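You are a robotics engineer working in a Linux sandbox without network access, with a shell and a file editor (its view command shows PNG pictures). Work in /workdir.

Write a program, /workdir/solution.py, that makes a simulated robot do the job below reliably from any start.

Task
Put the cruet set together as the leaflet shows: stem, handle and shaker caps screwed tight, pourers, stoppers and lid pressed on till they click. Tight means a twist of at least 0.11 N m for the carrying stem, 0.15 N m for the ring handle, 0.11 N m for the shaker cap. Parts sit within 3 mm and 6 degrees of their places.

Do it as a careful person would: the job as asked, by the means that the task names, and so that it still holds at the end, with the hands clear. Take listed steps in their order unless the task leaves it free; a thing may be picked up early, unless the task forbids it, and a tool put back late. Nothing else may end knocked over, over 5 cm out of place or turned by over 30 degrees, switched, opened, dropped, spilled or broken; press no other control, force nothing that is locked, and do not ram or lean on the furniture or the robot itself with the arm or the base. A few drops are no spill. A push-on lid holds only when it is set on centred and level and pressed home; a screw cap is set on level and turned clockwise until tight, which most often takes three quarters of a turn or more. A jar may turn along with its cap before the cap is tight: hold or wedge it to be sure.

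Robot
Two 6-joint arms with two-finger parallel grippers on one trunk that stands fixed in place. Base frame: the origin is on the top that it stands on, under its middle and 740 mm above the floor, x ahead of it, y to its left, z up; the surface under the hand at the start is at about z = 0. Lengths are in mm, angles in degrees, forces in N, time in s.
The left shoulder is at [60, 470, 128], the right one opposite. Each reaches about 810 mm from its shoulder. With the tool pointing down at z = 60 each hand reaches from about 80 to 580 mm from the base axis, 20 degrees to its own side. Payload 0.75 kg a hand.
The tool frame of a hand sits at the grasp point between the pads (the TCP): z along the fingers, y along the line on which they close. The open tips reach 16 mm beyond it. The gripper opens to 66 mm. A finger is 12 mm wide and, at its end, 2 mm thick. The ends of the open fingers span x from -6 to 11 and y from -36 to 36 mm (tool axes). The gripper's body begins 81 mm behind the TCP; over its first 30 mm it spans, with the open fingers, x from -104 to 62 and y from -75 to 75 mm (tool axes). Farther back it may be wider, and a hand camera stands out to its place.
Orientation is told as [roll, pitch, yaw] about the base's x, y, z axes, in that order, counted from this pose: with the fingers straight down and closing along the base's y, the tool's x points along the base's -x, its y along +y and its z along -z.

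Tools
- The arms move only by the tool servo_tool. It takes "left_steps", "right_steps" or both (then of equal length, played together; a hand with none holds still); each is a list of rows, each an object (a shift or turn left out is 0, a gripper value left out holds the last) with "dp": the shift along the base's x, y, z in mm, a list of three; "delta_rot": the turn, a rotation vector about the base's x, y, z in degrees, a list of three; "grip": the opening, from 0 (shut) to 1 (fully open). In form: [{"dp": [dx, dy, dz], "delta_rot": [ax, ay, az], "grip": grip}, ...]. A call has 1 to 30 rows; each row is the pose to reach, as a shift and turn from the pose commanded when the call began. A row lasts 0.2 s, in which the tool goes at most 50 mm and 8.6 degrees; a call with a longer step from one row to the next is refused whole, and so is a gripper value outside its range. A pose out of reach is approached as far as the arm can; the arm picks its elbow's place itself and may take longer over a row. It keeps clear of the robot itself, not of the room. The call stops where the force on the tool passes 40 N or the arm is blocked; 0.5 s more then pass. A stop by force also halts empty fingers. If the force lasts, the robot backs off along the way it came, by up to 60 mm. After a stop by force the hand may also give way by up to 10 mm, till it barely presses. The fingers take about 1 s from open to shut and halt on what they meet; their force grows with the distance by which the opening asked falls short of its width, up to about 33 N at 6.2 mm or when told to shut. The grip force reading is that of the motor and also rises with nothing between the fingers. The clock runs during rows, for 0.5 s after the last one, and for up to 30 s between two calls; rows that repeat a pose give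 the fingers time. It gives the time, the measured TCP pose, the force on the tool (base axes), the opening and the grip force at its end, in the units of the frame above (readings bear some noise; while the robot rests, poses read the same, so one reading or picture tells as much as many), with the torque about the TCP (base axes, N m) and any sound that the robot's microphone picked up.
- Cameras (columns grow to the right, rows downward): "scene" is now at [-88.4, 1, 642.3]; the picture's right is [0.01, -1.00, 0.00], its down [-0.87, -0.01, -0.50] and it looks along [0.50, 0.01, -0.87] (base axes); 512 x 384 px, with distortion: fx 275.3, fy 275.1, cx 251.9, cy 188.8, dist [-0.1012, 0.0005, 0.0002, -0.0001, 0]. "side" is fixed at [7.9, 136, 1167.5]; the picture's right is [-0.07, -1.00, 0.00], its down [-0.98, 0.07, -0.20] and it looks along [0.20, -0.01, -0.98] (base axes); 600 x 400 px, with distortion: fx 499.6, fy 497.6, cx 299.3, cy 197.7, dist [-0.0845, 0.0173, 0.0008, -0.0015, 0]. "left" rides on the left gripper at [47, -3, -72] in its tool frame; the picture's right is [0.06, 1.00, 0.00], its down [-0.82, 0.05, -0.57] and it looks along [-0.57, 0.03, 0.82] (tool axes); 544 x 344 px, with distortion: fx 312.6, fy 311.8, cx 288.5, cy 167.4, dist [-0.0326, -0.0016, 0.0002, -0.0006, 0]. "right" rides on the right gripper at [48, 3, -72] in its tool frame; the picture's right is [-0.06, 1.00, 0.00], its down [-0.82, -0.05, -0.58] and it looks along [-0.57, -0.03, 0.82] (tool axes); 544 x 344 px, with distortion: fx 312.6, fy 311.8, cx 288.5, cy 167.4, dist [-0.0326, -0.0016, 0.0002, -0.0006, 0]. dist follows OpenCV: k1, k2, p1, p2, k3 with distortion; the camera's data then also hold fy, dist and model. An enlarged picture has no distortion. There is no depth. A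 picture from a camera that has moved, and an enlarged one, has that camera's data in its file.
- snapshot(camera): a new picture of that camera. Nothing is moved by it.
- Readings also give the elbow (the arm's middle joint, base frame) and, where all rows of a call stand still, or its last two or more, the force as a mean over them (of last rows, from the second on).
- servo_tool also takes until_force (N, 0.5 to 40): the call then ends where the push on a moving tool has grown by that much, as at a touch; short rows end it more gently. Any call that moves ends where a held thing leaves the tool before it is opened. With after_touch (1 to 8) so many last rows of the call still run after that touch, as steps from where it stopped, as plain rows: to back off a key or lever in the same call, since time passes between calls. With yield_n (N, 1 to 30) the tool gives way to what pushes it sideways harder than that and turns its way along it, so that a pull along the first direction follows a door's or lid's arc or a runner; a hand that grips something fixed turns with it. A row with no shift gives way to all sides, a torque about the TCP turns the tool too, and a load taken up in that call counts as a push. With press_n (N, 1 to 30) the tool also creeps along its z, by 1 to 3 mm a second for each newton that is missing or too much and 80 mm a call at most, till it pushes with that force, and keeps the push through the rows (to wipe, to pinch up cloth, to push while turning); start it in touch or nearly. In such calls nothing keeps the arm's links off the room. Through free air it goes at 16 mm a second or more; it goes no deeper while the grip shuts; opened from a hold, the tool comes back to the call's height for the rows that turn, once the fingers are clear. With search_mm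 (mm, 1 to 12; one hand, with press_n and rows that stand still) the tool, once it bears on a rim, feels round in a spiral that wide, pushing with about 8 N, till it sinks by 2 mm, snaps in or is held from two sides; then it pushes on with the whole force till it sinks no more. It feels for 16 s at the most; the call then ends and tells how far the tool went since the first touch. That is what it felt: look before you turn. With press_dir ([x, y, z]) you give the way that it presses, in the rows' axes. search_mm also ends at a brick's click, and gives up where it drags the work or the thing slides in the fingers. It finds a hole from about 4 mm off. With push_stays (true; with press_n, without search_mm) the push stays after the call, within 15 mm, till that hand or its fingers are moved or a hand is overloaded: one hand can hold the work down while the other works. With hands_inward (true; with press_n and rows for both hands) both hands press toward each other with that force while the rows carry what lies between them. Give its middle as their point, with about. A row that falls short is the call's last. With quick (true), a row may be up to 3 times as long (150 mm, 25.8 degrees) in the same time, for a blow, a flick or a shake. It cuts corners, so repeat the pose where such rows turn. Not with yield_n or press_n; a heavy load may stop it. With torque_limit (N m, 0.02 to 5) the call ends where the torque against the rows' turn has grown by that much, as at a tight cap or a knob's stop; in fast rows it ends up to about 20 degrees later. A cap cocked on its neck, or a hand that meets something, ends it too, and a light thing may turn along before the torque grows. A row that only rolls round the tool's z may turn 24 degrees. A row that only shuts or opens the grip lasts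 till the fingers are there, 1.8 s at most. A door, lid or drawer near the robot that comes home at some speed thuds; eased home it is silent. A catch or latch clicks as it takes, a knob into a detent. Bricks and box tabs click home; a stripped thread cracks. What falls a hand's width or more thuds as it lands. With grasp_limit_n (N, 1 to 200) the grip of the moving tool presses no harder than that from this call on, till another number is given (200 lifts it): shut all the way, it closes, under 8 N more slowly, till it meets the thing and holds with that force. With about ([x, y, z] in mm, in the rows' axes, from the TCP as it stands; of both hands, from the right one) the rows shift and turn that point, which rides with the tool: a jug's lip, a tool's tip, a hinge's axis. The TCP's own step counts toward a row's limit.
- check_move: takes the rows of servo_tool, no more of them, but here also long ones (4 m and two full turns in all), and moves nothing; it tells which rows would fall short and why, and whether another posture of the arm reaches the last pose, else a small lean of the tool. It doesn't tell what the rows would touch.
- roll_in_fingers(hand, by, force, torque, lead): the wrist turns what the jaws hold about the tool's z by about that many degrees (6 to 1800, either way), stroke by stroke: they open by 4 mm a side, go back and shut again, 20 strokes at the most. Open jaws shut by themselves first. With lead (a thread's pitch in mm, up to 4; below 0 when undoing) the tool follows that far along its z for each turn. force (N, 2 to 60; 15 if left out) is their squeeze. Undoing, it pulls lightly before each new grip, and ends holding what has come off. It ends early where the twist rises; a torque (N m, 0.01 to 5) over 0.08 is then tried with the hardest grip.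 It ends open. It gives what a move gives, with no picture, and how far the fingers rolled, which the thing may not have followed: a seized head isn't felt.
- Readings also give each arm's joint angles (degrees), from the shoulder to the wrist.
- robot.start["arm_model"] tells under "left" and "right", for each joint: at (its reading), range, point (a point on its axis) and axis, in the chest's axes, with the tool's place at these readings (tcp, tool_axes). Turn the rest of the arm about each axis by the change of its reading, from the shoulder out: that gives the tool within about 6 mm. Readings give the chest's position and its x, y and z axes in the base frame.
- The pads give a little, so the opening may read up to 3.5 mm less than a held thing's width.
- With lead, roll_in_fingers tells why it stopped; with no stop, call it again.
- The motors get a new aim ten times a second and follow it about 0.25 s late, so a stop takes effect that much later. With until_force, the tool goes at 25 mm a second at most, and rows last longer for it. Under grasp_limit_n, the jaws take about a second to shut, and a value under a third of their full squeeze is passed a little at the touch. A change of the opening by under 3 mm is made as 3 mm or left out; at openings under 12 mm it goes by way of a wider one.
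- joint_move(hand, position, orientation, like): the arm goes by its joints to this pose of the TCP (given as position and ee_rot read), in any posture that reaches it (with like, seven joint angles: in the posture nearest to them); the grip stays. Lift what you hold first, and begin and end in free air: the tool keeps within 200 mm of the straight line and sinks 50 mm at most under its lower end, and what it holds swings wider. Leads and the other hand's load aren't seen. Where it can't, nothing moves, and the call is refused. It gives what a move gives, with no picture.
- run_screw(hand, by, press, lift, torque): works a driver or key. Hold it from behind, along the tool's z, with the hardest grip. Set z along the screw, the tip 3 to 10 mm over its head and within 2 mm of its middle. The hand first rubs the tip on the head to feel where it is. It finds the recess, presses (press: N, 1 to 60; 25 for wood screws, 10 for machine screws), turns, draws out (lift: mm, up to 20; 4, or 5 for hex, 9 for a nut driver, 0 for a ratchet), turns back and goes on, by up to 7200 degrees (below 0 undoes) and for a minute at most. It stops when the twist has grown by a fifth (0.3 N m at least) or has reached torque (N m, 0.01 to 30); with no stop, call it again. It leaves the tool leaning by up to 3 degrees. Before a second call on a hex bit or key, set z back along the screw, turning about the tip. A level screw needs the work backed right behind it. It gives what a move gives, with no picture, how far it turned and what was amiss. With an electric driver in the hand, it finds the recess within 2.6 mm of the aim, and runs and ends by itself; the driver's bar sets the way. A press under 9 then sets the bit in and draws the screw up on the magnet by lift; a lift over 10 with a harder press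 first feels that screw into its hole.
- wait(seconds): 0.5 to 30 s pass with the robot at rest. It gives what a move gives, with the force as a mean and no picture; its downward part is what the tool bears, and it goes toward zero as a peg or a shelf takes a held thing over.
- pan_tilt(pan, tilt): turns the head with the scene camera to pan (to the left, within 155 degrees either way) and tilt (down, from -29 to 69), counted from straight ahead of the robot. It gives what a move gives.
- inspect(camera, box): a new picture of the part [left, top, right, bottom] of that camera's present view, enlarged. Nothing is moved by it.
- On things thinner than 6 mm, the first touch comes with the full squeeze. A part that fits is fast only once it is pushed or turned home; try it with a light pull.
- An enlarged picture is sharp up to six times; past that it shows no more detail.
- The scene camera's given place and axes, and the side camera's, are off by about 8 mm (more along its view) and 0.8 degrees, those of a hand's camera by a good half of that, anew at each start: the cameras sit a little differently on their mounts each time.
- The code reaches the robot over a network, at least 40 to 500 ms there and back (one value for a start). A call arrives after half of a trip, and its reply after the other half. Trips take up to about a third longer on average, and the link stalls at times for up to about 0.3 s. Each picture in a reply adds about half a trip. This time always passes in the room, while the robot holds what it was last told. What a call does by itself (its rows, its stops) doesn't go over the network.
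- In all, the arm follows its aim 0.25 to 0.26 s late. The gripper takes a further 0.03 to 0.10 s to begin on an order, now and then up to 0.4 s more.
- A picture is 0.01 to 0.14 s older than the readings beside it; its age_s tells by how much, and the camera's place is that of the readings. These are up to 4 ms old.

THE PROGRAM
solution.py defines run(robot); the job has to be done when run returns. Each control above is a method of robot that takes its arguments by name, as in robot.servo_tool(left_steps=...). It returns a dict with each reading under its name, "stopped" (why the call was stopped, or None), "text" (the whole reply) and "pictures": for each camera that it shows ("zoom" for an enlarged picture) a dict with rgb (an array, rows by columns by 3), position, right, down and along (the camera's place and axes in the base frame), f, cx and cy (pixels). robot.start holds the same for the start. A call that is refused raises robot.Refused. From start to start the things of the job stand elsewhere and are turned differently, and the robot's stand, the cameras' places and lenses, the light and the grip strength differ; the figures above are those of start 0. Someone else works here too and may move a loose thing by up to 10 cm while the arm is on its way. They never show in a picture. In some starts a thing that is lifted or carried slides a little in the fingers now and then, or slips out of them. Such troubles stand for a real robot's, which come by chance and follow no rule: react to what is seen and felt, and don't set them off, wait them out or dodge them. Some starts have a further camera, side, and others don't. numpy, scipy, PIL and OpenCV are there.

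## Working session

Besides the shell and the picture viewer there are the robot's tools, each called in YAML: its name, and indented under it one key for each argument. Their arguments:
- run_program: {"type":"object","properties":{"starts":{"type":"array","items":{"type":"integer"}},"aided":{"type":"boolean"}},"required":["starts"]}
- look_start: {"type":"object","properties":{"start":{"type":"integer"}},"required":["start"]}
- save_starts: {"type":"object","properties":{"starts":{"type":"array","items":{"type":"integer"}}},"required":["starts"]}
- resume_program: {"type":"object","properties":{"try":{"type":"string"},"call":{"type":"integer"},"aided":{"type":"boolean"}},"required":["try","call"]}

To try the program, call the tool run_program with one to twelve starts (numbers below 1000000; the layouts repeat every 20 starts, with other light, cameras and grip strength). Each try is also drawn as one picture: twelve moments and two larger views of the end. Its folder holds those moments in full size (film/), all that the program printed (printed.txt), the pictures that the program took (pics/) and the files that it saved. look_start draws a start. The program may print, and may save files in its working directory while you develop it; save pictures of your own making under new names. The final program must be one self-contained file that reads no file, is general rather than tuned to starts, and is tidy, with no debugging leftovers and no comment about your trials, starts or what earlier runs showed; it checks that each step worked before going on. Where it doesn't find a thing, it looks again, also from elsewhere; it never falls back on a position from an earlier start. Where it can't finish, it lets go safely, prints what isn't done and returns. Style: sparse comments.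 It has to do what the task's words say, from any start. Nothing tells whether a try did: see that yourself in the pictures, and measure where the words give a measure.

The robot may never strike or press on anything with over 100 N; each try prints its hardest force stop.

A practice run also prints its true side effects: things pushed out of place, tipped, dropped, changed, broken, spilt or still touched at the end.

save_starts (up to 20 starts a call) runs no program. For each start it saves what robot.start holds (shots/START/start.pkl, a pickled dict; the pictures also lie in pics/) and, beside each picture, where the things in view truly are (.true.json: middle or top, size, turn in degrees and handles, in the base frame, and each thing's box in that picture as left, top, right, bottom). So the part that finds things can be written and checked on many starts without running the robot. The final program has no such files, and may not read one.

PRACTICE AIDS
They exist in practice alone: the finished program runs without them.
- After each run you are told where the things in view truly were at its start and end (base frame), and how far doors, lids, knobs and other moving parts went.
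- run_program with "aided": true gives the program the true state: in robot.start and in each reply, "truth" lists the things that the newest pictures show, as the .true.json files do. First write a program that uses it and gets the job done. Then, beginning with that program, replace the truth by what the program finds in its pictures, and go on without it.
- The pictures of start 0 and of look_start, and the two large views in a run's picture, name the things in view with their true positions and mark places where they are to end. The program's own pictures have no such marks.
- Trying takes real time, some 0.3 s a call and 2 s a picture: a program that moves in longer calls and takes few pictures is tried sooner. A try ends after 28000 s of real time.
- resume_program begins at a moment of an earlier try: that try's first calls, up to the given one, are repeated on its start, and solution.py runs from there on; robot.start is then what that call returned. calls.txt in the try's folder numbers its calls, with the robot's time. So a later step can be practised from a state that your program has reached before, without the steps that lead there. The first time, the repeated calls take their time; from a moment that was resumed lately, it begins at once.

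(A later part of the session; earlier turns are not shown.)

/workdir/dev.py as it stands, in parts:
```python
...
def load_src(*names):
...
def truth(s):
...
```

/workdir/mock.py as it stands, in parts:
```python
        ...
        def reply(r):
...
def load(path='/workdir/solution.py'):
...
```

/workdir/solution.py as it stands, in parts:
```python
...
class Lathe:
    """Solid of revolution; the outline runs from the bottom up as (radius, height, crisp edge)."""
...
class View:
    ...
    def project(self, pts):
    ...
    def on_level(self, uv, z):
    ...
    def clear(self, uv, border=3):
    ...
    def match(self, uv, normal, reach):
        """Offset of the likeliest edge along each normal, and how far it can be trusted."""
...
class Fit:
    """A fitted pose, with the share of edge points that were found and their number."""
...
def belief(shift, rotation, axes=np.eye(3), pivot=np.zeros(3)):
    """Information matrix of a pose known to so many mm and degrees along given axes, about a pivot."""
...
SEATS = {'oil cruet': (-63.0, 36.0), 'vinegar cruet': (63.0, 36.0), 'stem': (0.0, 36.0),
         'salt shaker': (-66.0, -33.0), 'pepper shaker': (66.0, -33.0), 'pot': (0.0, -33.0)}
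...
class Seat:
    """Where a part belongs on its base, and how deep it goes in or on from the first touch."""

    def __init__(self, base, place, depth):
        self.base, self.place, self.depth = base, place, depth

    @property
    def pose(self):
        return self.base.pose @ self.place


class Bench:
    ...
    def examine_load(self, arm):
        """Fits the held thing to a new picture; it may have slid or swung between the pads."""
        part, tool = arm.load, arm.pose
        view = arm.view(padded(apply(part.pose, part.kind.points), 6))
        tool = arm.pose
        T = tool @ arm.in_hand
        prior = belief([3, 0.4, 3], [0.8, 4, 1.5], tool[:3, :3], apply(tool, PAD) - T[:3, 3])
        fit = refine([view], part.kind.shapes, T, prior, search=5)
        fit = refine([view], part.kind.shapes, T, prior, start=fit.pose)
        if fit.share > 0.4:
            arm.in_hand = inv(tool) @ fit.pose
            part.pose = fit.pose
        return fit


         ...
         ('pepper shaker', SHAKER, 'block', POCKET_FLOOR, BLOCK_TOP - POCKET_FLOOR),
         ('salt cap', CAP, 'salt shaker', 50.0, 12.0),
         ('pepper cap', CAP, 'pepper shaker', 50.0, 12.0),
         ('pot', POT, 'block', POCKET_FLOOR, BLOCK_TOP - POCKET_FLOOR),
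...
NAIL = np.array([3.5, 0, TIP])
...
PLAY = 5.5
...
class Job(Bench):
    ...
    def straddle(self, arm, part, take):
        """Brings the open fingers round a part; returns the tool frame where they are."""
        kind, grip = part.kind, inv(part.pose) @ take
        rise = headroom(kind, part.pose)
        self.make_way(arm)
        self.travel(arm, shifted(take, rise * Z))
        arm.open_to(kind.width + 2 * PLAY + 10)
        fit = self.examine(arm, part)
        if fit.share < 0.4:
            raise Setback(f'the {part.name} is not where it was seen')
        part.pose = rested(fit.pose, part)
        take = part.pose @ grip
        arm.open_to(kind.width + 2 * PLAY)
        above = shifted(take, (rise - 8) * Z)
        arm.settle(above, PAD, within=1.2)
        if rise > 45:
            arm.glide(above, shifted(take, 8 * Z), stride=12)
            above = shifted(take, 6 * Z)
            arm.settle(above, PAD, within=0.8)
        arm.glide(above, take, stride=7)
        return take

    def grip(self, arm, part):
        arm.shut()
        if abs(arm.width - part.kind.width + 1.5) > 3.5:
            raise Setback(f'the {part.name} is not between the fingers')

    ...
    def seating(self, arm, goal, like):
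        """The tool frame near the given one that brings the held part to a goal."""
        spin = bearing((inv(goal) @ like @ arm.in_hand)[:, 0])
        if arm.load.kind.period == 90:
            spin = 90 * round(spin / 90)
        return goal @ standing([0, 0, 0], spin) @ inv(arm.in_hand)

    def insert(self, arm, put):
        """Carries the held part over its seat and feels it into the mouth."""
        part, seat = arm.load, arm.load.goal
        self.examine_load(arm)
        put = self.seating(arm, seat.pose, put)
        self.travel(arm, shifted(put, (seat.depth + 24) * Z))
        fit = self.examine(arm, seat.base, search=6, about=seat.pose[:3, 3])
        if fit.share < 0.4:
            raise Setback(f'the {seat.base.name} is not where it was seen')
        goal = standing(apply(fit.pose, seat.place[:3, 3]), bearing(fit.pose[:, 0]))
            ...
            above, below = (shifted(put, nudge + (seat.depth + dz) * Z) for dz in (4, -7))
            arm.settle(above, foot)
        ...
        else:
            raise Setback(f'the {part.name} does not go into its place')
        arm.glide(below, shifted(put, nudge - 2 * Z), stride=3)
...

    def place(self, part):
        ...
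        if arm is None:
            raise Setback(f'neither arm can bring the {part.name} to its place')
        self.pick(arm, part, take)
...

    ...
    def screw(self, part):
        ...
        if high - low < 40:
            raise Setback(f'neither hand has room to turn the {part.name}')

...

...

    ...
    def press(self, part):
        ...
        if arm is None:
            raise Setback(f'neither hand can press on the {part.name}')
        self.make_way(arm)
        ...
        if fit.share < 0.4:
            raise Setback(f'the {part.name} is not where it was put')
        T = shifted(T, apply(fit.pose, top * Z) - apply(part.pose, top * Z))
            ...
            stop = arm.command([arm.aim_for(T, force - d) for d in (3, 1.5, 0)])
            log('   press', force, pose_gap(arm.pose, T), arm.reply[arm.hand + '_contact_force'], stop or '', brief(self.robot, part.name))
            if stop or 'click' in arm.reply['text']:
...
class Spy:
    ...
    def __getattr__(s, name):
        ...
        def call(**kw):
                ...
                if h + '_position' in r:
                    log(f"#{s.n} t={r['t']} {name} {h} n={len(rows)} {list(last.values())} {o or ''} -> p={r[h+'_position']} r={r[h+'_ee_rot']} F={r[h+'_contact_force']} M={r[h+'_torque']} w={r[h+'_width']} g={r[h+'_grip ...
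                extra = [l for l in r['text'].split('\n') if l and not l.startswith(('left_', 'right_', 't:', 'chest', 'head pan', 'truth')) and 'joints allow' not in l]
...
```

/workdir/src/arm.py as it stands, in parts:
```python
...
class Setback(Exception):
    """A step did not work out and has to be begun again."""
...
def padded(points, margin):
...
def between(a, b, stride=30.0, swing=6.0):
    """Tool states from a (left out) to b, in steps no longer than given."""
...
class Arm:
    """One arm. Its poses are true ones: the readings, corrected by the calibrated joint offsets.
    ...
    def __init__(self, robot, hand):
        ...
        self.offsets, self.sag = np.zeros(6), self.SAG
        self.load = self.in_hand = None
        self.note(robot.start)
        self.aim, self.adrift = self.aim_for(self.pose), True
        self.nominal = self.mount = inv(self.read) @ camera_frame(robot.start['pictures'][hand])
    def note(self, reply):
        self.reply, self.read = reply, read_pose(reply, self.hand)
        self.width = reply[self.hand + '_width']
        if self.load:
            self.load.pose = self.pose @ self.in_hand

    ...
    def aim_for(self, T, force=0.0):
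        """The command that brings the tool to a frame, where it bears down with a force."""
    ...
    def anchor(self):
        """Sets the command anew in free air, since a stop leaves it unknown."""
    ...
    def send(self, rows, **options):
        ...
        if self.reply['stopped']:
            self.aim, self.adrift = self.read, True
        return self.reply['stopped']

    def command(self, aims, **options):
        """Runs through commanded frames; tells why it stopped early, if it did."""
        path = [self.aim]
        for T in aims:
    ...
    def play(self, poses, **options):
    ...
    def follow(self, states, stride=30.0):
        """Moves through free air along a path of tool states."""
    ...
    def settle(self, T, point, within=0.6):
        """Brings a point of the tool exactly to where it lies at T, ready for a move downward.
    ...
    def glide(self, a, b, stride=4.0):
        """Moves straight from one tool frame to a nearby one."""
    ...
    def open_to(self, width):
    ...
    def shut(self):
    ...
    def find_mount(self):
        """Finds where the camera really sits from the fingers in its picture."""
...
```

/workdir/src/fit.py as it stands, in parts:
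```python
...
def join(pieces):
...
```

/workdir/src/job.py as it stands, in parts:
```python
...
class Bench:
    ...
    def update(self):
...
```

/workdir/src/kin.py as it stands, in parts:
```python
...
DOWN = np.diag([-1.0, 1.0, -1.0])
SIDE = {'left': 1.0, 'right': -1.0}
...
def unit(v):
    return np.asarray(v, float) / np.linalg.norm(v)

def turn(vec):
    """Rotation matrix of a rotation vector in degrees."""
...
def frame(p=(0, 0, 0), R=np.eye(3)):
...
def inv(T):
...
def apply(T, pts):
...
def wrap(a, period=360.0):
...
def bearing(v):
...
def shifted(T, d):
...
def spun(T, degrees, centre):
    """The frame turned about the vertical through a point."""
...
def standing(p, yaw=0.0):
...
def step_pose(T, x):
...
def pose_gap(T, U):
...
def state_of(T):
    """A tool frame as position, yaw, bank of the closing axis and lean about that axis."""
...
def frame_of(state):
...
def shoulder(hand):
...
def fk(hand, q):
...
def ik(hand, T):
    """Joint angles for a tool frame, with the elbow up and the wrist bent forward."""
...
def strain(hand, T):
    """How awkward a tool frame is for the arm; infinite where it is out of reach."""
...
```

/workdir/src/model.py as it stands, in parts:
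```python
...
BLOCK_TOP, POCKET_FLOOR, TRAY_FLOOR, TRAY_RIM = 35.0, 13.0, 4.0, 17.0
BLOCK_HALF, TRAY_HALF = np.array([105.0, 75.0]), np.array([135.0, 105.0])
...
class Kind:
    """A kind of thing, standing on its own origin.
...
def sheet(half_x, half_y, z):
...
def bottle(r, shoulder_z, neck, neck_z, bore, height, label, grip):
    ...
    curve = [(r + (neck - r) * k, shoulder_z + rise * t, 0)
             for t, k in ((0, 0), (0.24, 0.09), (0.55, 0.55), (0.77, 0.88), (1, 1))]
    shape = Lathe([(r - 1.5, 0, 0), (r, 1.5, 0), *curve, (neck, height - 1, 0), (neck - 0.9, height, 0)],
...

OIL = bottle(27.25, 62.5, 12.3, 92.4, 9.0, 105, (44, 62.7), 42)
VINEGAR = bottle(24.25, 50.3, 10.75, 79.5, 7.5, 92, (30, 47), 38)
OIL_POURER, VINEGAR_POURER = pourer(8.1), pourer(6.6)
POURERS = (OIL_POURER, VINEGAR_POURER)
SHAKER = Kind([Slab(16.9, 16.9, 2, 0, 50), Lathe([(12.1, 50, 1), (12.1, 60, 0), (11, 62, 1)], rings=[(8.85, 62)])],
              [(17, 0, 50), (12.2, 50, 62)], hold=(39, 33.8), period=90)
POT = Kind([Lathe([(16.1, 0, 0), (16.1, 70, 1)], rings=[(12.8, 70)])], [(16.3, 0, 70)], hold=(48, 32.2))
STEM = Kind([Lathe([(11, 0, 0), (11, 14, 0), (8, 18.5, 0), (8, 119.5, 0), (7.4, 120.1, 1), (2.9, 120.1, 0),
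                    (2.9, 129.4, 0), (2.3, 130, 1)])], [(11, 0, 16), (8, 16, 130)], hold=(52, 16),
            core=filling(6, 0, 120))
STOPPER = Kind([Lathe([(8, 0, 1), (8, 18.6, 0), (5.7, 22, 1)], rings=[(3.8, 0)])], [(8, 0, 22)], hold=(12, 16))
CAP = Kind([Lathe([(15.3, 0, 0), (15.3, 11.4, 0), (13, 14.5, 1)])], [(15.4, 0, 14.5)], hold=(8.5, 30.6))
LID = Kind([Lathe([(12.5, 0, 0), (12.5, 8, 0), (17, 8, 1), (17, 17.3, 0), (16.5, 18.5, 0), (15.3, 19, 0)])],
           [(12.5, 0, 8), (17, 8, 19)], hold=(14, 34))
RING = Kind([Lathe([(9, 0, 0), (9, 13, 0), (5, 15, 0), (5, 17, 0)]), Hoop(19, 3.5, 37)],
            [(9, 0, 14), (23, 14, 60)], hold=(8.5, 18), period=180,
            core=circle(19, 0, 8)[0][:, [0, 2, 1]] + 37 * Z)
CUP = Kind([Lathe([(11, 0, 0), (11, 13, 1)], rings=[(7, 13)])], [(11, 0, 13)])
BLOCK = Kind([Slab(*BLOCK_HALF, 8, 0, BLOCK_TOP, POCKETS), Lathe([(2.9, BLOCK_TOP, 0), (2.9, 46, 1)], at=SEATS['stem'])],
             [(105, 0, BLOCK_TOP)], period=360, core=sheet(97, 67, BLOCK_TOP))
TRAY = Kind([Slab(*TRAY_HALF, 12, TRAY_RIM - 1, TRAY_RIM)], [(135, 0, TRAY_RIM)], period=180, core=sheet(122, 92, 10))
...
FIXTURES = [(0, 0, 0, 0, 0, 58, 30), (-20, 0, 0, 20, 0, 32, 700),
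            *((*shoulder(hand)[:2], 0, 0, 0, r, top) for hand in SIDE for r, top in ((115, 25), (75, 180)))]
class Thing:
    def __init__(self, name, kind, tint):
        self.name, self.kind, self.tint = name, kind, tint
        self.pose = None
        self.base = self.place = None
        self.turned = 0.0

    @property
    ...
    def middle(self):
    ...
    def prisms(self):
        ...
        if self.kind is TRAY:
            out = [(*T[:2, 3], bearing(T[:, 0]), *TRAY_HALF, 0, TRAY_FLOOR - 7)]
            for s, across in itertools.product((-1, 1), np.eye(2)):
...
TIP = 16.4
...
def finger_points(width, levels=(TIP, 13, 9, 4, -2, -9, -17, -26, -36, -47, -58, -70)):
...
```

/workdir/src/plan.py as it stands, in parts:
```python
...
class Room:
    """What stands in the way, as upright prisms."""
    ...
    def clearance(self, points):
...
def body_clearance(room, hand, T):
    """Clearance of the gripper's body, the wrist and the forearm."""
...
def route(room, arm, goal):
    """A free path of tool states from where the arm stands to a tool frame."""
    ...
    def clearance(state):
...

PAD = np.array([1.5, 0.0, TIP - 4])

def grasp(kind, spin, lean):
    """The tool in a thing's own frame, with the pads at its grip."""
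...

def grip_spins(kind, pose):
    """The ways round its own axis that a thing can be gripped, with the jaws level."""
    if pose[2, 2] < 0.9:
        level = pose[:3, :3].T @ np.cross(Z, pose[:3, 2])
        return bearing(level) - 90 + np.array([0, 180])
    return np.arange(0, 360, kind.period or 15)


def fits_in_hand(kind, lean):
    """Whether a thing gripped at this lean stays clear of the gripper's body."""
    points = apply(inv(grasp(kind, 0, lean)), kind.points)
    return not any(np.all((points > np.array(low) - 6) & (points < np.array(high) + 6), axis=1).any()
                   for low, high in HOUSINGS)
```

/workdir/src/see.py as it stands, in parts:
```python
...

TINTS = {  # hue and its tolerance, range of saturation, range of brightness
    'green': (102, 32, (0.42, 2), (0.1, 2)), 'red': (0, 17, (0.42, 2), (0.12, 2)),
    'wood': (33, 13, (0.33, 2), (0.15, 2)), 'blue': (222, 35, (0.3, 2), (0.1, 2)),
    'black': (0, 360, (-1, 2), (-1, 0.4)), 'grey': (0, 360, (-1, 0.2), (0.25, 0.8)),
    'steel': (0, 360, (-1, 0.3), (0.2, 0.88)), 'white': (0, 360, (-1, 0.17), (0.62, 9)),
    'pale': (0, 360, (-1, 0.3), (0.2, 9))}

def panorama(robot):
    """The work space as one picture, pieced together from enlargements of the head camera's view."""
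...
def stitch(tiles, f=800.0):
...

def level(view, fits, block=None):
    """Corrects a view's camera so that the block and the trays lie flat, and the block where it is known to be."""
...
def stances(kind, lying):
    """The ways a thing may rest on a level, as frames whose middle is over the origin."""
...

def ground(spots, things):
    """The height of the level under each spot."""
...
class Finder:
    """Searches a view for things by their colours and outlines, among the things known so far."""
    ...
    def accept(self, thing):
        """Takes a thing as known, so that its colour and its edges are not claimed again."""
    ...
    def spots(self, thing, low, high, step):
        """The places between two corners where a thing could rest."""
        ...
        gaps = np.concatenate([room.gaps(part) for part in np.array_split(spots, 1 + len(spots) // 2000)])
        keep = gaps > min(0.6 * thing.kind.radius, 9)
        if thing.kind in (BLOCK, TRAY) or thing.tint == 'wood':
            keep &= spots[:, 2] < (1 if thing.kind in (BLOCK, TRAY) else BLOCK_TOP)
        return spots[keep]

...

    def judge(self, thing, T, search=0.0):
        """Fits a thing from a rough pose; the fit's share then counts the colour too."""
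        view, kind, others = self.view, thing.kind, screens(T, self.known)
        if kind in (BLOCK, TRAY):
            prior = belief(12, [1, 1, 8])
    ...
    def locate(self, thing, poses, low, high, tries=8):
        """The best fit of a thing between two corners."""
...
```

```bash
cd /workdir; grep -l roll_in_fingers runs/*/trace.txt runs/*/printed.txt 2>/dev/null; grep -h "roll_in_fingers" -A1 runs/*/trace.txt | cut -c1-330 | head -12; echo; grep -h "torque_limit" -A1 runs/*/trace.txt | cut -c1-260 | head -12; echo; for f in runs/018*/trace.txt; do echo $f $(grep -o " g=[0-9.]*" $f | sort -t= -k2 -n | tail -1); grep "stroke" $f | awk '{printf "%s:%s ", $3,$5}' | cut -c1-900; echo; done
python3 - <<'E'
from dev import *
G=load_src('kin','fit','model'); globals().update(G)
for s in range(20):
    st=pickle.load(open(f'shots/{s}/start.pkl','rb'))
    b=[t for t in truth(s) if t['name']=='cruet block'][0]; T=standing([*b['centre'][:2],0],b['yaw'])
    d=lambda n:int(min(np.linalg.norm(apply(T,[*SEATS[n],0])[:2]-shoulder(h)[:2]) for h in SIDE))
    print(s,b['centre'][:2],b['yaw'],[d(n) for n in SEATS],np.round(st['left_position']),np.round(st['right_position']))
E
```

```text
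runs/013_start0/trace.txt
runs/017_start0/trace.txt
#78 t=160.9 roll_in_fingers left n=1 [] {'hand': 'left', 'by': 360, 'force': 20, 'torque': 0.16, 'lead': 1.0} -> p=[256.4, -19.6, 102.1] r=[-1.6, -0.5, 115.9] F=[-1.0, 3.1, 0.0] M=[0.0, 0.04, 0.07] w=15.1 g=18.5 STOP
     TEXT fingers rolled: 43.0 | strokes: 4 | stopped: the arm has no room for the strokes
--
#80 t=232.2 roll_in_fingers left n=1 [] {'hand': 'left', 'by': 360, 'force': 20, 'torque': 0.16, 'lead': 1.0} -> p=[258.0, -21.8, 88.0] r=[-2.4, -0.3, 115.5] F=[-0.5, 2.0, 2.0] M=[-0.01, -0.03, 0.11] w=65.8 g=0.0 
     TEXT fingers rolled: 3.0 | strokes: 3
--
#82 t=288.1 roll_in_fingers left n=1 [] {'hand': 'left', 'by': 360, 'force': 20, 'torque': 0.16, 'lead': 1.0} -> p=[257.9, -22.7, 86.7] r=[-3.5, -0.7, 114.9] F=[0.3, 1.3, 1.9] M=[-0.14, -0.03, -0.05] w=15.1 g=19.0 STOP
     TEXT fingers rolled: 3.0 | strokes: 3 | stopped: the arm has no room for the strokes
--
#255 t=637.2 roll_in_fingers right n=1 [] {'by': 60, 'force': 60, 'torque': 0.2} -> p=[249.8, -16.7, 84.0] r=[0.6, 0.1, -31.7] F=[1.9, 2.5, 3.6] M=[0.02, 0.09, -0.03] w=14.8 g=33.2 STOP
     TEXT fingers rolled: 27.0 | strokes: 3 | stopped: the arm has no room for the strokes

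#7 t=148.2 servo_tool left n=18 [[5.8, -1.7, -0.7], [2.4, 1.8, -71.7]] {'press_n': 5, 'press_dir': [0, 0, -1], 'torque_limit': 0.15} -> p=[257.9, -28.4, 140.0] r=[-1.8, -4.7, -143.4] F=[-13.0, 22.0, 8.7] M=[-0.14, -0.11, 0.22] w=15.0 g=21.2 
   part [251.44 -31.85  22.88] [0.04 0.01 1.  ] goal [254.45 -25.99  30.27]
#8 t=152.6 servo_tool left n=18 [[-2.7, -4.3, 0.8], [2.2, 1.7, -71.5]] {'press_n': 5, 'press_dir': [0, 0, -1], 'torque_limit': 0.15} -> p=[267.2, -30.8, 127.1] r=[-3.2, -6.8, 146.2] F=[-8.0, 16.7, 5.4] M=[-0.14, 0.02, 0.09] w=14.8 g=21.1 
   part [261.53 -30.64   9.27] [ 0.04 -0.03  1.  ] goal [254.45 -25.99  30.27]
--
#16 t=135.3 servo_tool left n=15 [[0.8, 1.2, 0.9], [-2.5, -1.7, 75.1]] {'torque_limit': 0.2} -> p=[259.1, -23.4, 162.1] r=[1.3, -8.0, 2.9] F=[-4.3, 14.7, -0.6] M=[-0.08, 0.05, -0.12] w=15.0 g=21.6 
   part [258.91 -23.96  45.2 ] [-0.04 -0.02  1.  ]
--
#18 t=139.1 servo_tool left n=15 [[-1.3, 1.1, -0.2], [-2.4, -1.6, 75.2]] {'torque_limit': 0.2} -> p=[253.1, -25.8, 162.3] r=[-2.0, -8.6, 78.1] F=[0.2, -0.1, 6.7] M=[0.08, -0.02, -0.06] w=15.0 g=21.6 
   part [251.04 -23.55  45.51] [-0.01 -0.06  1.  ]
--
#20 t=142.8 servo_tool left n=15 [[1.4, -0.8, 0.1], [2.5, 1.5, -75.3]] {'torque_limit': 0.2} -> p=[255.8, -26.9, 161.9] r=[1.6, -8.2, 2.9] F=[4.0, -11.1, 9.3] M=[0.26, -0.02, 0.09] w=15.0 g=21.4 

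runs/018_start103/trace.txt g=34.0
299:0.09 599:0.1 898:0.14 1198:0.13 1389:0.13 1400:0.17 1411:0.16 1422:0.16 1433:0.26 1444:0.32 1455:0.28 289:0.1 449:0.15 461:0.14 469:0.14 481:0.15 492:0.17 504:0.13 515:0.2 527:0.16 539:0.15 550:0.14 562:0.13 573:0.2 585:0.16 596:0.13 608:0.15 619:0.15 631:0.15 642:0.13 649:0.14 661:0.17 672:0.14 684:0.13 695:0.11 707:0.16 719:0.15 730:0.15 741:0.17 753:0.19 764:0.16 776:0.13 787:0.13 799:0.16 810:0.15 822:0.17 829:0.15 841:0.14 852:0.16 864:0.16 875:0.12 887:0.14 898:0.14 910:0.15 921:0.17 933:0.13 944:0.16 955:0.13 967:0.15 978:0.13 989:0.12 1001:0.15 1009:0.13 1021:0.14 1033:0.14 1044:0.13 1056:0.16 1067:0.15 1079:0.12 1090:0.21 1102:0.17 1114:0.2 1125:0.2 1137:0.15 1148:0.14 1160:0.13 1172:0.12 1183:0.11 1189:0.14 1201:0.17 

runs/018_start20/trace.txt g=0.2

runs/018_start41/trace.txt g=30.6

runs/018_start43/trace.txt g=29.7

runs/018_start63/trace.txt g=33.8
189:0.14 201:0.16 212:0.13 223:0.14 235:0.19 246:0.16 257:0.16 268:0.14 280:0.16 292:0.06 299:0.15 311:0.14 323:0.18 334:0.13 345:0.12 357:0.15 368:0.13 380:0.19 391:0.17 402:0.12 414:0.15 425:0.12 437:0.1 448:0.13 460:0.14 471:0.17 483:0.19 494:0.14 506:0.11 517:0.19 529:0.22 540:0.26 552:0.17 562:0.57 

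0 [259.0, -60.0] 4.0 [461, 519, 487, 396, 465, 427] [319. 332. 276.] [ 402. -593.  212.]
1 [278.0, -37.0] -88.0 [509, 451, 503, 478, 411, 469] [314. 382. 299.] [ 395. -470.  202.]
2 [350.0, -39.0] -152.0 [561, 446, 503, 558, 480, 535] [389. 293. 256.] [ 390. -621.  212.]
3 [169.0, 15.0] -89.0 [416, 447, 476, 396, 425, 461] [316. 468. 284.] [288.   4. 219.]
4 [329.0, -15.0] -87.0 [517, 500, 549, 480, 455, 511] [289. 378. 293.] [287.  -8. 219.]
5 [273.0, -30.0] 9.0 [487, 528, 508, 425, 504, 462] [370. 384. 308.] [ 395. -470.  202.]
6 [273.0, -42.0] -91.0 [514, 440, 494, 480, 404, 464] [291. 302. 308.] [287. -11. 220.]
7 [278.0, -53.0] -72.0 [508, 457, 496, 498, 401, 447] [308. 398. 318.] [ 394. -470.  202.]
8 [235.0, -77.0] 174.0 [421, 379, 396, 484, 447, 461] [316. 274. 308.] [286. -16. 221.]
9 [243.0, -19.0] 3.0 [471, 511, 487, 431, 490, 457] [274. 378. 308.] [ 395. -470.  203.]
10 [169.0, -15.0] -95.0 [451, 413, 474, 424, 398, 464] [318. 481. 275.] [287.   2. 219.]
11 [241.0, -49.0] -114.0 [522, 396, 459, 479, 394, 459] [354. 404. 290.] [287. -10. 220.]
12 [265.0, -5.0] -85.0 [471, 474, 526, 444, 434, 493] [316. 373. 302.] [ 395. -469.  202.]
13 [325.0, 0.0] -29.0 [467, 577, 521, 504, 511, 506] [287. 305. 325.] [ 409. -571.  212.]
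14 [286.0, -49.0] -24.0 [495, 521, 513, 444, 454, 444] [285. 307. 317.] [ 394. -470.  202.]
15 [325.0, 56.0] 161.0 [563, 469, 514, 527, 419, 471] [260. 386. 308.] [ 394. -470.  202.]
16 [266.0, -66.0] -12.0 [477, 507, 488, 408, 444, 421] [314. 278. 328.] [286. -16. 220.]
17 [342.0, -47.0] -76.0 [539, 497, 535, 516, 440, 484] [281. 215. 288.] [287. -20. 255.]
18 [296.0, -20.0] -10.0 [478, 556, 515, 459, 502, 476] [405. 402. 277.] [287. -22. 221.]
19 [271.0, -57.0] -98.0 [534, 419, 476, 494, 390, 454] [310. 282. 304.] [ 403. -588.  205.]
```

```bash
cd /workdir; python3 - <<'E'
from dev import *
G=load_src('kin','fit','model'); globals().update(G)
for s in range(20):
    tr=truth(s); tray=[t for t in tr if t['name']=='parts tray']
    out=[]
    for side,names in ((1,('oil cruet','carrying stem','salt shaker','toothpick pot','oil pourer','oil stopper')),(-1,('vinegar cruet','ring handle','pepper shaker','toothpick lid','vinegar pourer','vinegar stopper'))):
        P={t['name']:t for t in tr}
        c=np.mean([P[n]['centre'][:2] for n in names[:4]],0); T=standing([*c,0],P[names[2]]['yaw']+90)
        o=[]
        for n in names[4:]:
            p=apply(inv(T),P[n]['centre']); o.append(f"{'L' if P[n]['tilt']>20 else 'U'}({p[0]:4.0f},{p[1]:4.0f})")
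        out.append(f"{c.round()} {P[names[2]]['yaw']+90:4.0f} "+' '.join(o))
    print(s,' | '.join(out))
E
ls runs/018_start41/fits | tr '\n' ' '; grep -n "fit " runs/018_start41/trace.txt | sed -n 14,40p | cut -c1-150
```

```text
0 [284. 196.]    3 U(  -3,  64) U(  -3,   4) | [ 294. -293.]    8 L( -20, -20) L(  23, -21)
1 [279. 196.]    0 U(  -4,  64) L(  32, -25) | [ 295. -270.]    2 L( -33,  -9) L(  18, -24)
2 [389. 204.]   -1 L( -30,  72) L(  31, -22) | [ 379. -297.]    0 U(  -4, -63) L(  48,  19)
3 [181. 239.]    0 U(  -6,  71) L( -34,  -4) | [ 181. -227.]    2 L(   5, -37) L(  19,   4)
4 [339. 230.]    0 L( -35,  60) U(  -4,  15) | [ 340. -242.]    0 U(  -4, -62) U(  -4,  -2)
5 [279. 196.]    0 U(  -4,  64) L(   2, -10) | [ 273. -294.]   -1 U(  -3, -63) L(  19, -11)
6 [284. 184.]    4 U(  -4,  71) U(  -3,  11) | [ 282. -288.]   -5 U(  -3, -63) L( -32, -10)
7 [272. 212.]  -10 L(  30, -15) L( -28, -24) | [ 288. -310.]    1 L(  18, -32) L( -38,  11)
8 [279. 196.]    0 U(  -4,  64) L(   0, -24) | [ 287. -296.]   -2 L( -27, -21) L(  21,   5)
9 [282. 245.]   -4 U(  -4,  65) L(  44,  -8) | [ 292. -247.]    0 L( -30, -72) U(  -4,  -3)
10 [181. 246.]    0 U(  -4,  64) L(  27,  -4) | [ 179. -247.]    0 L( -27, -52) L(  16, -18)
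11 [276. 190.]    0 U(  -0,  70) L( -26,  -8) | [ 279. -297.]    0 L( -28, -51) L(  22,  19)
12 [277. 244.]    3 L(  35,  -9) U(  -4,   4) | [ 279. -247.]    0 U(  -4, -63) U(  -4,  -3)
13 [329. 246.]    0 L( -31,  68) L(  56,  -7) | [ 329. -247.]    0 U(  -4, -63) L(  35,  28)
14 [326. 185.]    0 L(  16,  51) L( -36,  53) | [ 329. -297.]    0 L( -32, -87) L( -28, -11)
15 [328. 286.]    0 L( -30,  93) L(  -2, -15) | [ 326. -193.]   -6 U(  -5, -63) L(  -4, -23)
16 [274. 187.]    1 L(  46, -15) L( -21,  55) | [ 287. -296.]    3 U(  -4, -64) L(  -6,  25)
17 [381. 200.]    0 U(  -4,  64) U(  -4,   4) | [ 379. -297.]    0 U(  -4, -63) L( -15, -13)
18 [331. 194.]    1 L(  20,  41) L(  25, -23) | [ 322. -275.]    4 L( -21, -44) L(  21, -25)
19 [282. 201.]   -5 U(  -3,  64) U(  -3,   4) | [ 278. -295.]    1 U(  -3, -63) L(  39,  13)
001.jpg 001.pkl 002.jpg 002.pkl 003.jpg 003.pkl 004.jpg 004.pkl 005.jpg 005.pkl 006.jpg 006.pkl 007.jpg 007.pkl 008.jpg 008.pkl 009.jpg 009.pkl 010.jpg 010.pkl 011.jpg 011.pkl 012.jpg 012.pkl 013.jpg 013.pkl 014.jpg 014.pkl 015.jpg 015.pkl 016.jpg 016.pkl 017.jpg 017.pkl 018.jpg 018.pkl 019.jpg 019.pkl 020.jpg 020.pkl 021.jpg 021.pkl 022.jpg 022.pkl 023.jpg 023.pkl 024.jpg 024.pkl 69:   fit 14 POURER call 67 share 0.55 n 203 moved [ 0.61 -0.27 -0.28 -0.25  0.6  -1.07] at [ 247.92 -274.24   15.5 ]
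71:   fit 15 POURER call 69 share 0.50 n 203 moved [ 0.03  0.06  0.17  0.03  0.11 -0.01] at [ 242.59 -276.45   54.74]
73:   fit 16 VINEGAR call 71 share 0.83 n 114 moved [-0.98 -0.36  0.14 -0.15  0.25  0.  ] at [318.47 -98.68  14.74]
74:   fit 17 POURER call 72 share 0.51 n 252 moved [ 0.14 -0.1  -0.03  0.18  0.12 -0.06] at [ 319.62 -101.68  128.9 ]
80:   fit 18 POURER call 78 share 0.49 n 257 moved [-0.02  0.06 -0.03  0.5   0.58 -0.15] at [ 317.91 -100.07  106.56]
89:   fit 19 POURER call 87 share 0.47 n 255 moved [-0.18  0.33 -0.15  0.88  0.96 -0.23] at [319.84 -99.82 110.54]
96:   fit 20 POURER call 94 share 0.50 n 257 moved [ 0.4  -0.44  0.18 -0.77 -0.82  0.19] at [ 319.94 -100.18  109.22]
103:   fit 21 POURER call 101 share 0.49 n 255 moved [-0.34  0.15 -0.2   0.38  1.12 -0.08] at [319.44 -98.19 110.83]
109:   fit 22 POURER call 107 share 0.47 n 256 moved [-0.07 -0.01  0.23 -1.07 -1.72  0.27] at [317.64 -99.42 108.65]
119:   fit 23 POURER call 117 share 0.54 n 257 moved [ 0.37 -0.17 -0.18  0.48  1.56 -0.12] at [321.06 -99.77 108.3 ]
127:   fit 24 POURER call 125 share 0.52 n 255 moved [-0.32  0.14  0.18 -0.74 -1.64  0.17] at [319.56 -96.57 110.97]
```

```bash
cd /workdir; python3 - <<'E'
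from dev import *
G=load_src('kin','fit','model','arm','plan','see'); globals().update(G)
ims=[]
for s in (127,131):
    D=pickle.load(open(f'runs/019_start{s}/tiles.pkl','rb'))
    for p in D['tiles']: p['rgb']=cv2.imdecode(p['rgb'],1)
    v=stitch(D['tiles']); print(v.rgb.shape); ims.append(v.rgb[:430,60:-60,::-1])
cv2.imwrite('tmp/a.png',np.vstack([i[:, :min(j.shape[1] for j in ims)] for i in ims]))
E
```

```text
(719, 1503, 3)
(707, 1479, 3)
```

View /workdir/tmp/a.png

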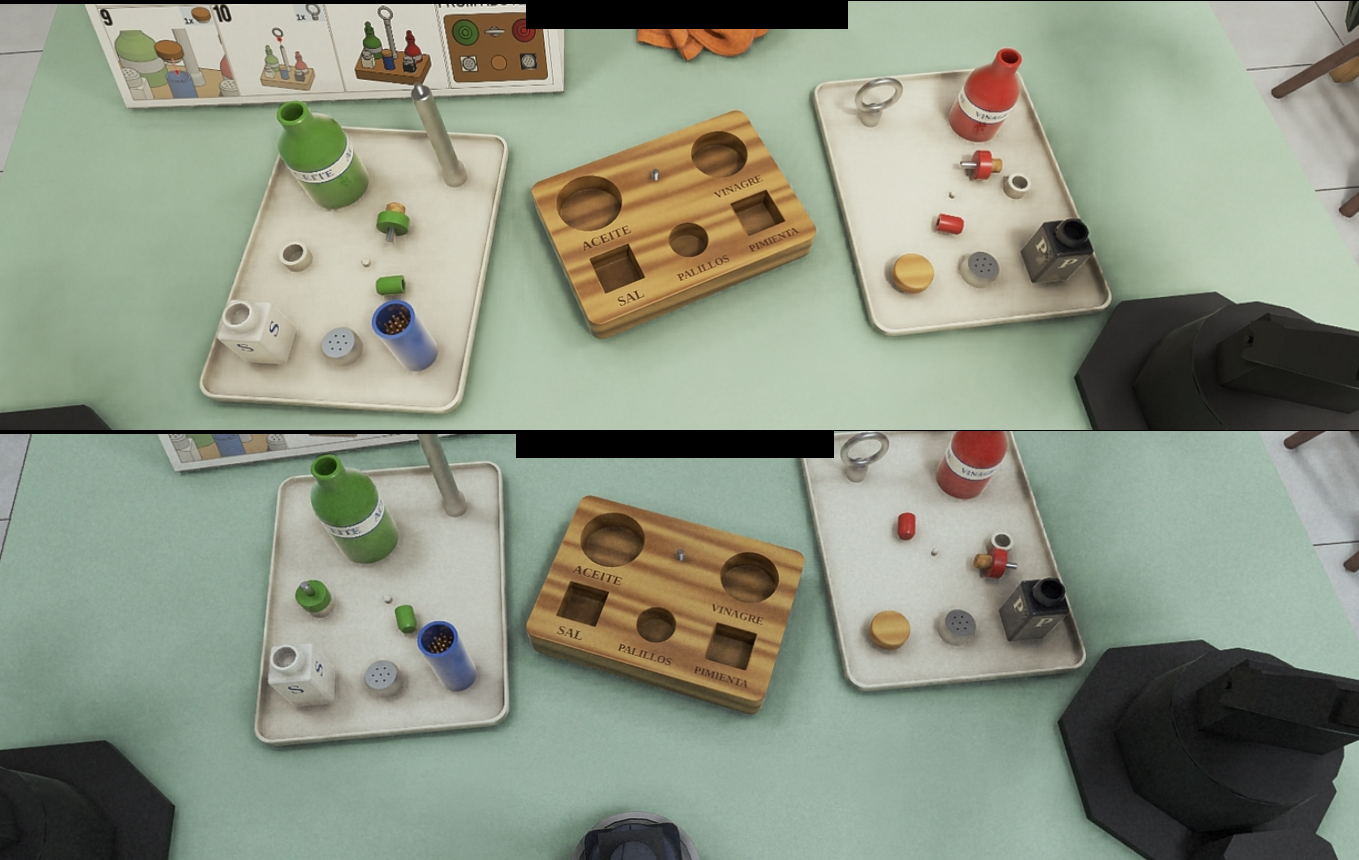

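```bash
cd /workdir; cp -r src tmp/src_ctx3; python3 - <<'E'
import re
def sub(path, a, b, n=1):
    s=open(path).read(); assert s.count(a)>=1, (path,a); open(path,'w').write(s.replace(a,b) if n==0 else s.replace(a,b,n))
sub('src/kin.py',"return np.asarray(v, float) / np.linalg.norm(v)","return np.asarray(v, float) / max(np.linalg.norm(v), 1e-9)")
m='src/model.py'
sub(m,"(0.24, 0.09)","(0.24, 0.05)")
sub(m,"bottle(27.25, 62.5, 12.3, 92.4, 9.0, 105, (44, 62.7), 42)","bottle(27.25, 59.3, 12.3, 92.4, 9.0, 105, (44, 59.2), 42)")
sub(m,"(30, 47), 38)","(31, 46.4), 38)")
sub(m,"Lathe([(16.1, 0, 0), (16.1, 70, 1)], rings=[(12.8, 70)])], [(16.3, 0, 70)], hold=(48, 32.2))","Lathe([(16, 0, 0), (16, 70, 1)], rings=[(12.8, 70)])], [(16.2, 0, 70)], hold=(48, 32))")
sub(m,"CUP = Kind([Lathe([(11, 0, 0), (11, 13, 1)], rings=[(7, 13)])], [(11, 0, 13)])","HOOP = Kind(RING.shapes, RING.bulk, hold=(37, 45), period=180)\nCUP = Kind([Lathe([(10.3, 0, 0), (10.3, 13, 1)], rings=[(6.8, 13)])], [(10.3, 0, 13)])")
sub(m,"""    def __init__(self, name, kind, tint):
        self.name, self.kind, self.tint = name, kind, tint
        self.pose = None
        self.base = self.place = None
        self.turned = 0.0
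""",'''    """A thing on the table. Once it sits on a base, place is its pose in the base's frame."""

    def __init__(self, name, kind, tint):
        self.name, self.kind, self.tint = name, kind, tint
        self.pose = self.base = self.place = self.seat = None
        self.turned, self.snapped, self.done = 0.0, False, False
        self.not_at = []
''')
sub(m,"TRAY_FLOOR - 7)]","TRAY_FLOOR - 3)]")
a='src/arm.py'
sub(a,"""        self.load = self.in_hand = None
""","""        self.load = self.in_hand = None
        self.heard = set()
""")
sub(a,"""        self.width = reply[self.hand + '_width']
""","""        self.width = reply[self.hand + '_width']
        self.heard.update(sound for sound in ('snap', 'click', 'crack') if sound in reply['text'])
""")
sub(a,"self.note(robot.start)","self.note({**robot.start, 'text': ''})")
sub(a,"""            self.aim, self.adrift = self.read, True
        return""","""            self.aim, self.adrift = self.read, True
        if self.load and self.width < self.load.kind.width - 7:
            lost, self.load = self.load, None
            lost.pose = None
            raise Setback(f'the {lost.name} has slipped out of the fingers')
        return""")
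p='src/plan.py'
s=open(p).read()
i=s.index('def grip_spins'); j=s.index('def fits_in_hand')
s=s[:i]+'''def grip_spins(kind, pose):
    """The ways round its own axis that a thing can be gripped, each with its cost.

    On a round thing that lies, the jaws may bank to keep clear of a neighbour.
    """
    if abs(pose[2, 2]) > 0.7:
        return [(spin, 0.0) for spin in range(0, 360, kind.period or 15)]
    level = bearing(pose[:3, :3].T @ np.cross(Z, pose[:3, 2]))
    return [(level + side + bank, (bank / 12) ** 2) for side in (-90, 90)
            for bank in ((0,) if kind.period else (0, -9, 9, -17, 17, -25, 25))]


def way_out(kind, pose, T):
    """The shift that takes open fingers clear of a thing: upward, or backward if the tool lies low."""
    way = unit(Z - T[:3, 1] * T[2, 1]) if T[2, 2] < -0.7 else -T[:3, 2]
    return way * (((apply(pose, kind.points) - apply(T, PAD)) @ way).max() + 20)


def awkwardness(room, hand, T, opening, *shifts):
    """The cost of working at a tool frame and of reaching it by the given shifts."""
    cost = 0.7 * strain(hand, T) + 0.5 * max(strain(hand, shifted(T, d)) for d in shifts)
    body = body_clearance(room, hand, T) if cost < 60 else 0
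    if body < 5:
        return np.inf
    fingers = room.clearance(apply(T, finger_points(opening)))
    return cost + (max(0, 7 - fingers) / 2) ** 2 + 3 * max(0, 2 - fingers) ** 2 + (max(0, 22 - body) / 5) ** 2


def lookout(room, arm, target, roll, lean, distance):
    """A tool frame, near the one asked for, from which the hand's camera sees a target; else None."""
    ahead, options = bearing(target - shoulder(arm.hand)), []
    for other, extra in itertools.product(range(-40, 50, 5), (0, 40, 80)):
        T = frame_of([0, 0, 0, ahead + roll, 0, other])
        T = shifted(T, target - apply(T, arm.mount[:3, 3] + (distance + extra) * unit([-0.36, 0, 0.93])))
        cost = strain(arm.hand, T) + ((other - lean) / 12) ** 2 + extra / 30
        if (cost < 40 and T[2, 3] > 130 and body_clearance(room, arm.hand, T) > 29
                and room.clearance(apply(T, finger_points(66)) - 25 * Z) > 29):
            options.append((cost, T))
    return cheapest(options)[1] if options else None


def cheapest(options):
    return min(options, key=lambda option: option[0])


'''+s[j:]
s=s.replace("PAD = np.array([1.5, 0.0, TIP - 4])","PAD, NAIL = np.array([1.5, 0.0, TIP - 4]), np.array([3.5, 0.0, TIP])\nPLAY = 4.5")
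open(p,'w').write(s)
e='src/see.py'
s=open(e).read()
i=s.index('TINTS = {'); j=s.index('def panorama')
s=s[:i]+'''TINTS = {  # hue and its tolerance, range of saturation, range of brightness; the most telling first
    'green': (102, 32, (0.42, 2), (0.1, 2)), 'red': (0, 17, (0.42, 2), (0.12, 2)),
    'blue': (222, 35, (0.3, 2), (0.1, 2)), 'black': (0, 360, (-1, 2), (-1, 0.4)),
    'wood': (33, 13, (0.33, 2), (0.15, 2)), 'steel': (0, 360, (-1, 0.3), (0.2, 0.88)),
    'grey': (0, 360, (-1, 0.2), (0.25, 0.8)), 'white': (0, 360, (-1, 0.17), (0.62, 9)),
    'pale': (0, 360, (-1, 0.3), (0.2, 9))}


'''+s[j:]
i=s.index('def level('); j=s.index('def ground(')
s=s[:i]+'''def stances(kind, toppled):
    """The ways a thing may rest on a level, as frames whose middle is over the origin."""
    out = [standing([0, 0, 0], yaw) for yaw in np.arange(0, kind.period or 1, np.clip(500 / kind.radius, 8, 20))]
    if toppled:
        rest = 9 if kind is RING else kind.radius
        for yaw in np.arange(0, 360, np.clip(1000 / kind.height, 8, 20)):
            R = turn(yaw * Z) @ turn(90 * Y) @ turn(90 * Z)
            out.append(frame(rest * Z - R[:, 2] * kind.height / 2, R))
    return out


def rested(kind, T):
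    """A fitted pose without the tilt and roll that only stand for its errors."""
    if T[2, 2] > 0.9:
        return standing(apply(T, kind.grip_height * Z) - kind.grip_height * Z, bearing(T[:, 0]))
    level = unit(np.cross(Z, T[:3, 2]))
    return frame(T[:3, 3], np.column_stack([level, np.cross(T[:3, 2], level), T[:3, 2]]))


def screens(thing, T, things):
    """The shapes that may hide parts of a thing at a pose."""
    near = [t for t in things if t is not thing and t.kind not in (BLOCK, TRAY)
            and np.linalg.norm(t.middle[:2] - T[:2, 3]) < 110 + thing.kind.radius]
    return [(t.kind.shapes, t.pose) for t in near + [t for t in things if t is thing.base and t.kind is BLOCK]]


'''+s[j:]
s=s.replace('''    def judge(self, thing, T, search=0.0):
        """Fits a thing from a rough pose; the fit's share then counts the colour too."""
        view, kind, others = self.view, thing.kind, screens(T, self.known)
''','''    def judge(self, thing, T, search=0.0, among=None):
        """Fits a thing from a rough pose; the fit's share then counts the colour too."""
        view, kind, others = self.view, thing.kind, screens(thing, T, among or self.known)
''')
s=s.replace('''        keep = gaps > min(0.6 * thing.kind.radius, 9)
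''','''        keep = gaps > min(0.6 * thing.kind.radius, 9)
        for spot in thing.not_at:
            keep &= np.linalg.norm(spots[:, :2] - spot[:2], axis=1) > 15
''')
open(e,'w').write(s)
E
cat > src/job.py <<'E'


# ---------------------------------------------------------------- keeping track of the table

STEPS = [  # part, kind, tint, base; its height on the base when home, and when it first meets the mouth
    ('stem', STEM, 'steel', 'block', BLOCK_TOP, 46.0),
    ('oil cruet', OIL, 'green', 'block', POCKET_FLOOR, BLOCK_TOP),
    ('vinegar cruet', VINEGAR, 'red', 'block', POCKET_FLOOR, BLOCK_TOP),
    ('oil pourer', OIL_POURER, 'green', 'oil cruet', 93.0, 105.0),
    ('vinegar pourer', VINEGAR_POURER, 'red', 'vinegar cruet', 80.0, 92.0),
    ('oil stopper', STOPPER, 'green', 'oil pourer', 23.3, 37.2),
    ('vinegar stopper', STOPPER, 'red', 'vinegar pourer', 23.3, 37.2),
    ('salt shaker', SHAKER, 'white', 'block', POCKET_FLOOR, BLOCK_TOP),
    ('pepper shaker', SHAKER, 'black', 'block', POCKET_FLOOR, BLOCK_TOP),
    ('salt cap', CAP, 'grey', 'salt shaker', 52.5, 62.0),
    ('pepper cap', CAP, 'grey', 'pepper shaker', 52.5, 62.0),
    ('pot', POT, 'blue', 'block', POCKET_FLOOR, BLOCK_TOP),
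    ('lid', LID, 'wood', 'pot', 62.0, 70.0),
    ('ring', RING, 'steel', 'stem', 120.0, 130.0)]
THREADS = {STEM: (1440, 0.11), CAP: (540, 0.11), RING: (1440, 0.15)}  # length in degrees, twist when tight
PUSH_FITS = (*POURERS, STOPPER, LID)
TIPPY = (*POURERS, STOPPER)
SEEN, SURE = 0.4, 0.62


class Seat:
    """Where a part belongs on its base, and how deep it goes in or on from the first touch."""

    def __init__(self, base, place, depth):
        self.base, self.place, self.depth = base, place, depth

    @property
    def pose(self):
        return self.base.pose @ self.place


class Bench:
    """The things on the table as last seen, and the cameras and arms that look at them."""

    def __init__(self, robot):
        self.robot = robot
        self.arms = [Arm(robot, hand) for hand in SIDE]
        self.head_error = np.eye(4)
        self.block = Thing('block', BLOCK, 'wood')
        self.trays = [Thing('tray', TRAY, 'white') for _ in SIDE]
        self.cups = [Thing('cup', CUP, 'pale') for _ in SIDE]
        self.parts = {}
        for name, kind, tint, base, height, mouth in STEPS:
            part = self.parts[name] = Thing(name, kind, tint)
            part.seat = Seat(self.parts.get(base, self.block), frame([*SEATS.get(name, (0, 0)), height]), mouth - height)

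    def things(self):
        return [t for t in (self.block, *self.trays, *self.parts.values(), *self.cups) if t.pose is not None]

    def move_block(self, T):
        self.block.pose = T
        for part in self.parts.values():
            if part.base:
                part.pose = part.base.pose @ part.place

    def far_edge(self):
        return max([apply(t.pose, sheet(*(BLOCK_HALF if t is self.block else TRAY_HALF), 0))[:, 0].max()
                    for t in self.things() if t.kind in (BLOCK, TRAY)], default=480.0)

    def room(self, *skip):
        """The table and what stands on it; what lies behind the trays is given a wide berth."""
        skip, far = [*skip, *(arm.load for arm in self.arms)], self.far_edge()
        prisms = FIXTURES + [p for t in self.things() if t not in skip for p in t.prisms()]
        prisms += [(0, 0, 0, 2000, 2000, 0, -3 if self.things() else 150),
                   (far + 540, 0, 0, 500, 2000, 0, 130), (far + 570, 0, 0, 500, 2000, 0, 320)]
        return Room(prisms)

    def travel(self, arm, T):
        arm.anchor()
        arm.follow(route(self.room(), arm, T), stride=40.0)

    def park(self, *arms):
        for arm in arms:
            state = state_of(arm.pose)
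            lean = np.clip(state[5], -25, 25) if arm.load else 0
            T = frame_of([250, 540 * SIDE[arm.hand], 240, 20 * SIDE[arm.hand], 0, lean])
            if np.linalg.norm(state[:3] - T[:3, 3]) > 35:
                self.travel(arm, T)

    def make_way(self, arm):
        self.park(*(other for other in self.arms if other is not arm))

    def overview(self):
        self.park(*self.arms)
        view = panorama(self.robot)
        view.camera = self.head_error @ view.camera
        return view

    def survey(self, view):
        """Checks in the head camera's view that everything is where it was, and seeks what is not."""
        finder = Finder(view)
        for thing in (self.block, *self.trays):
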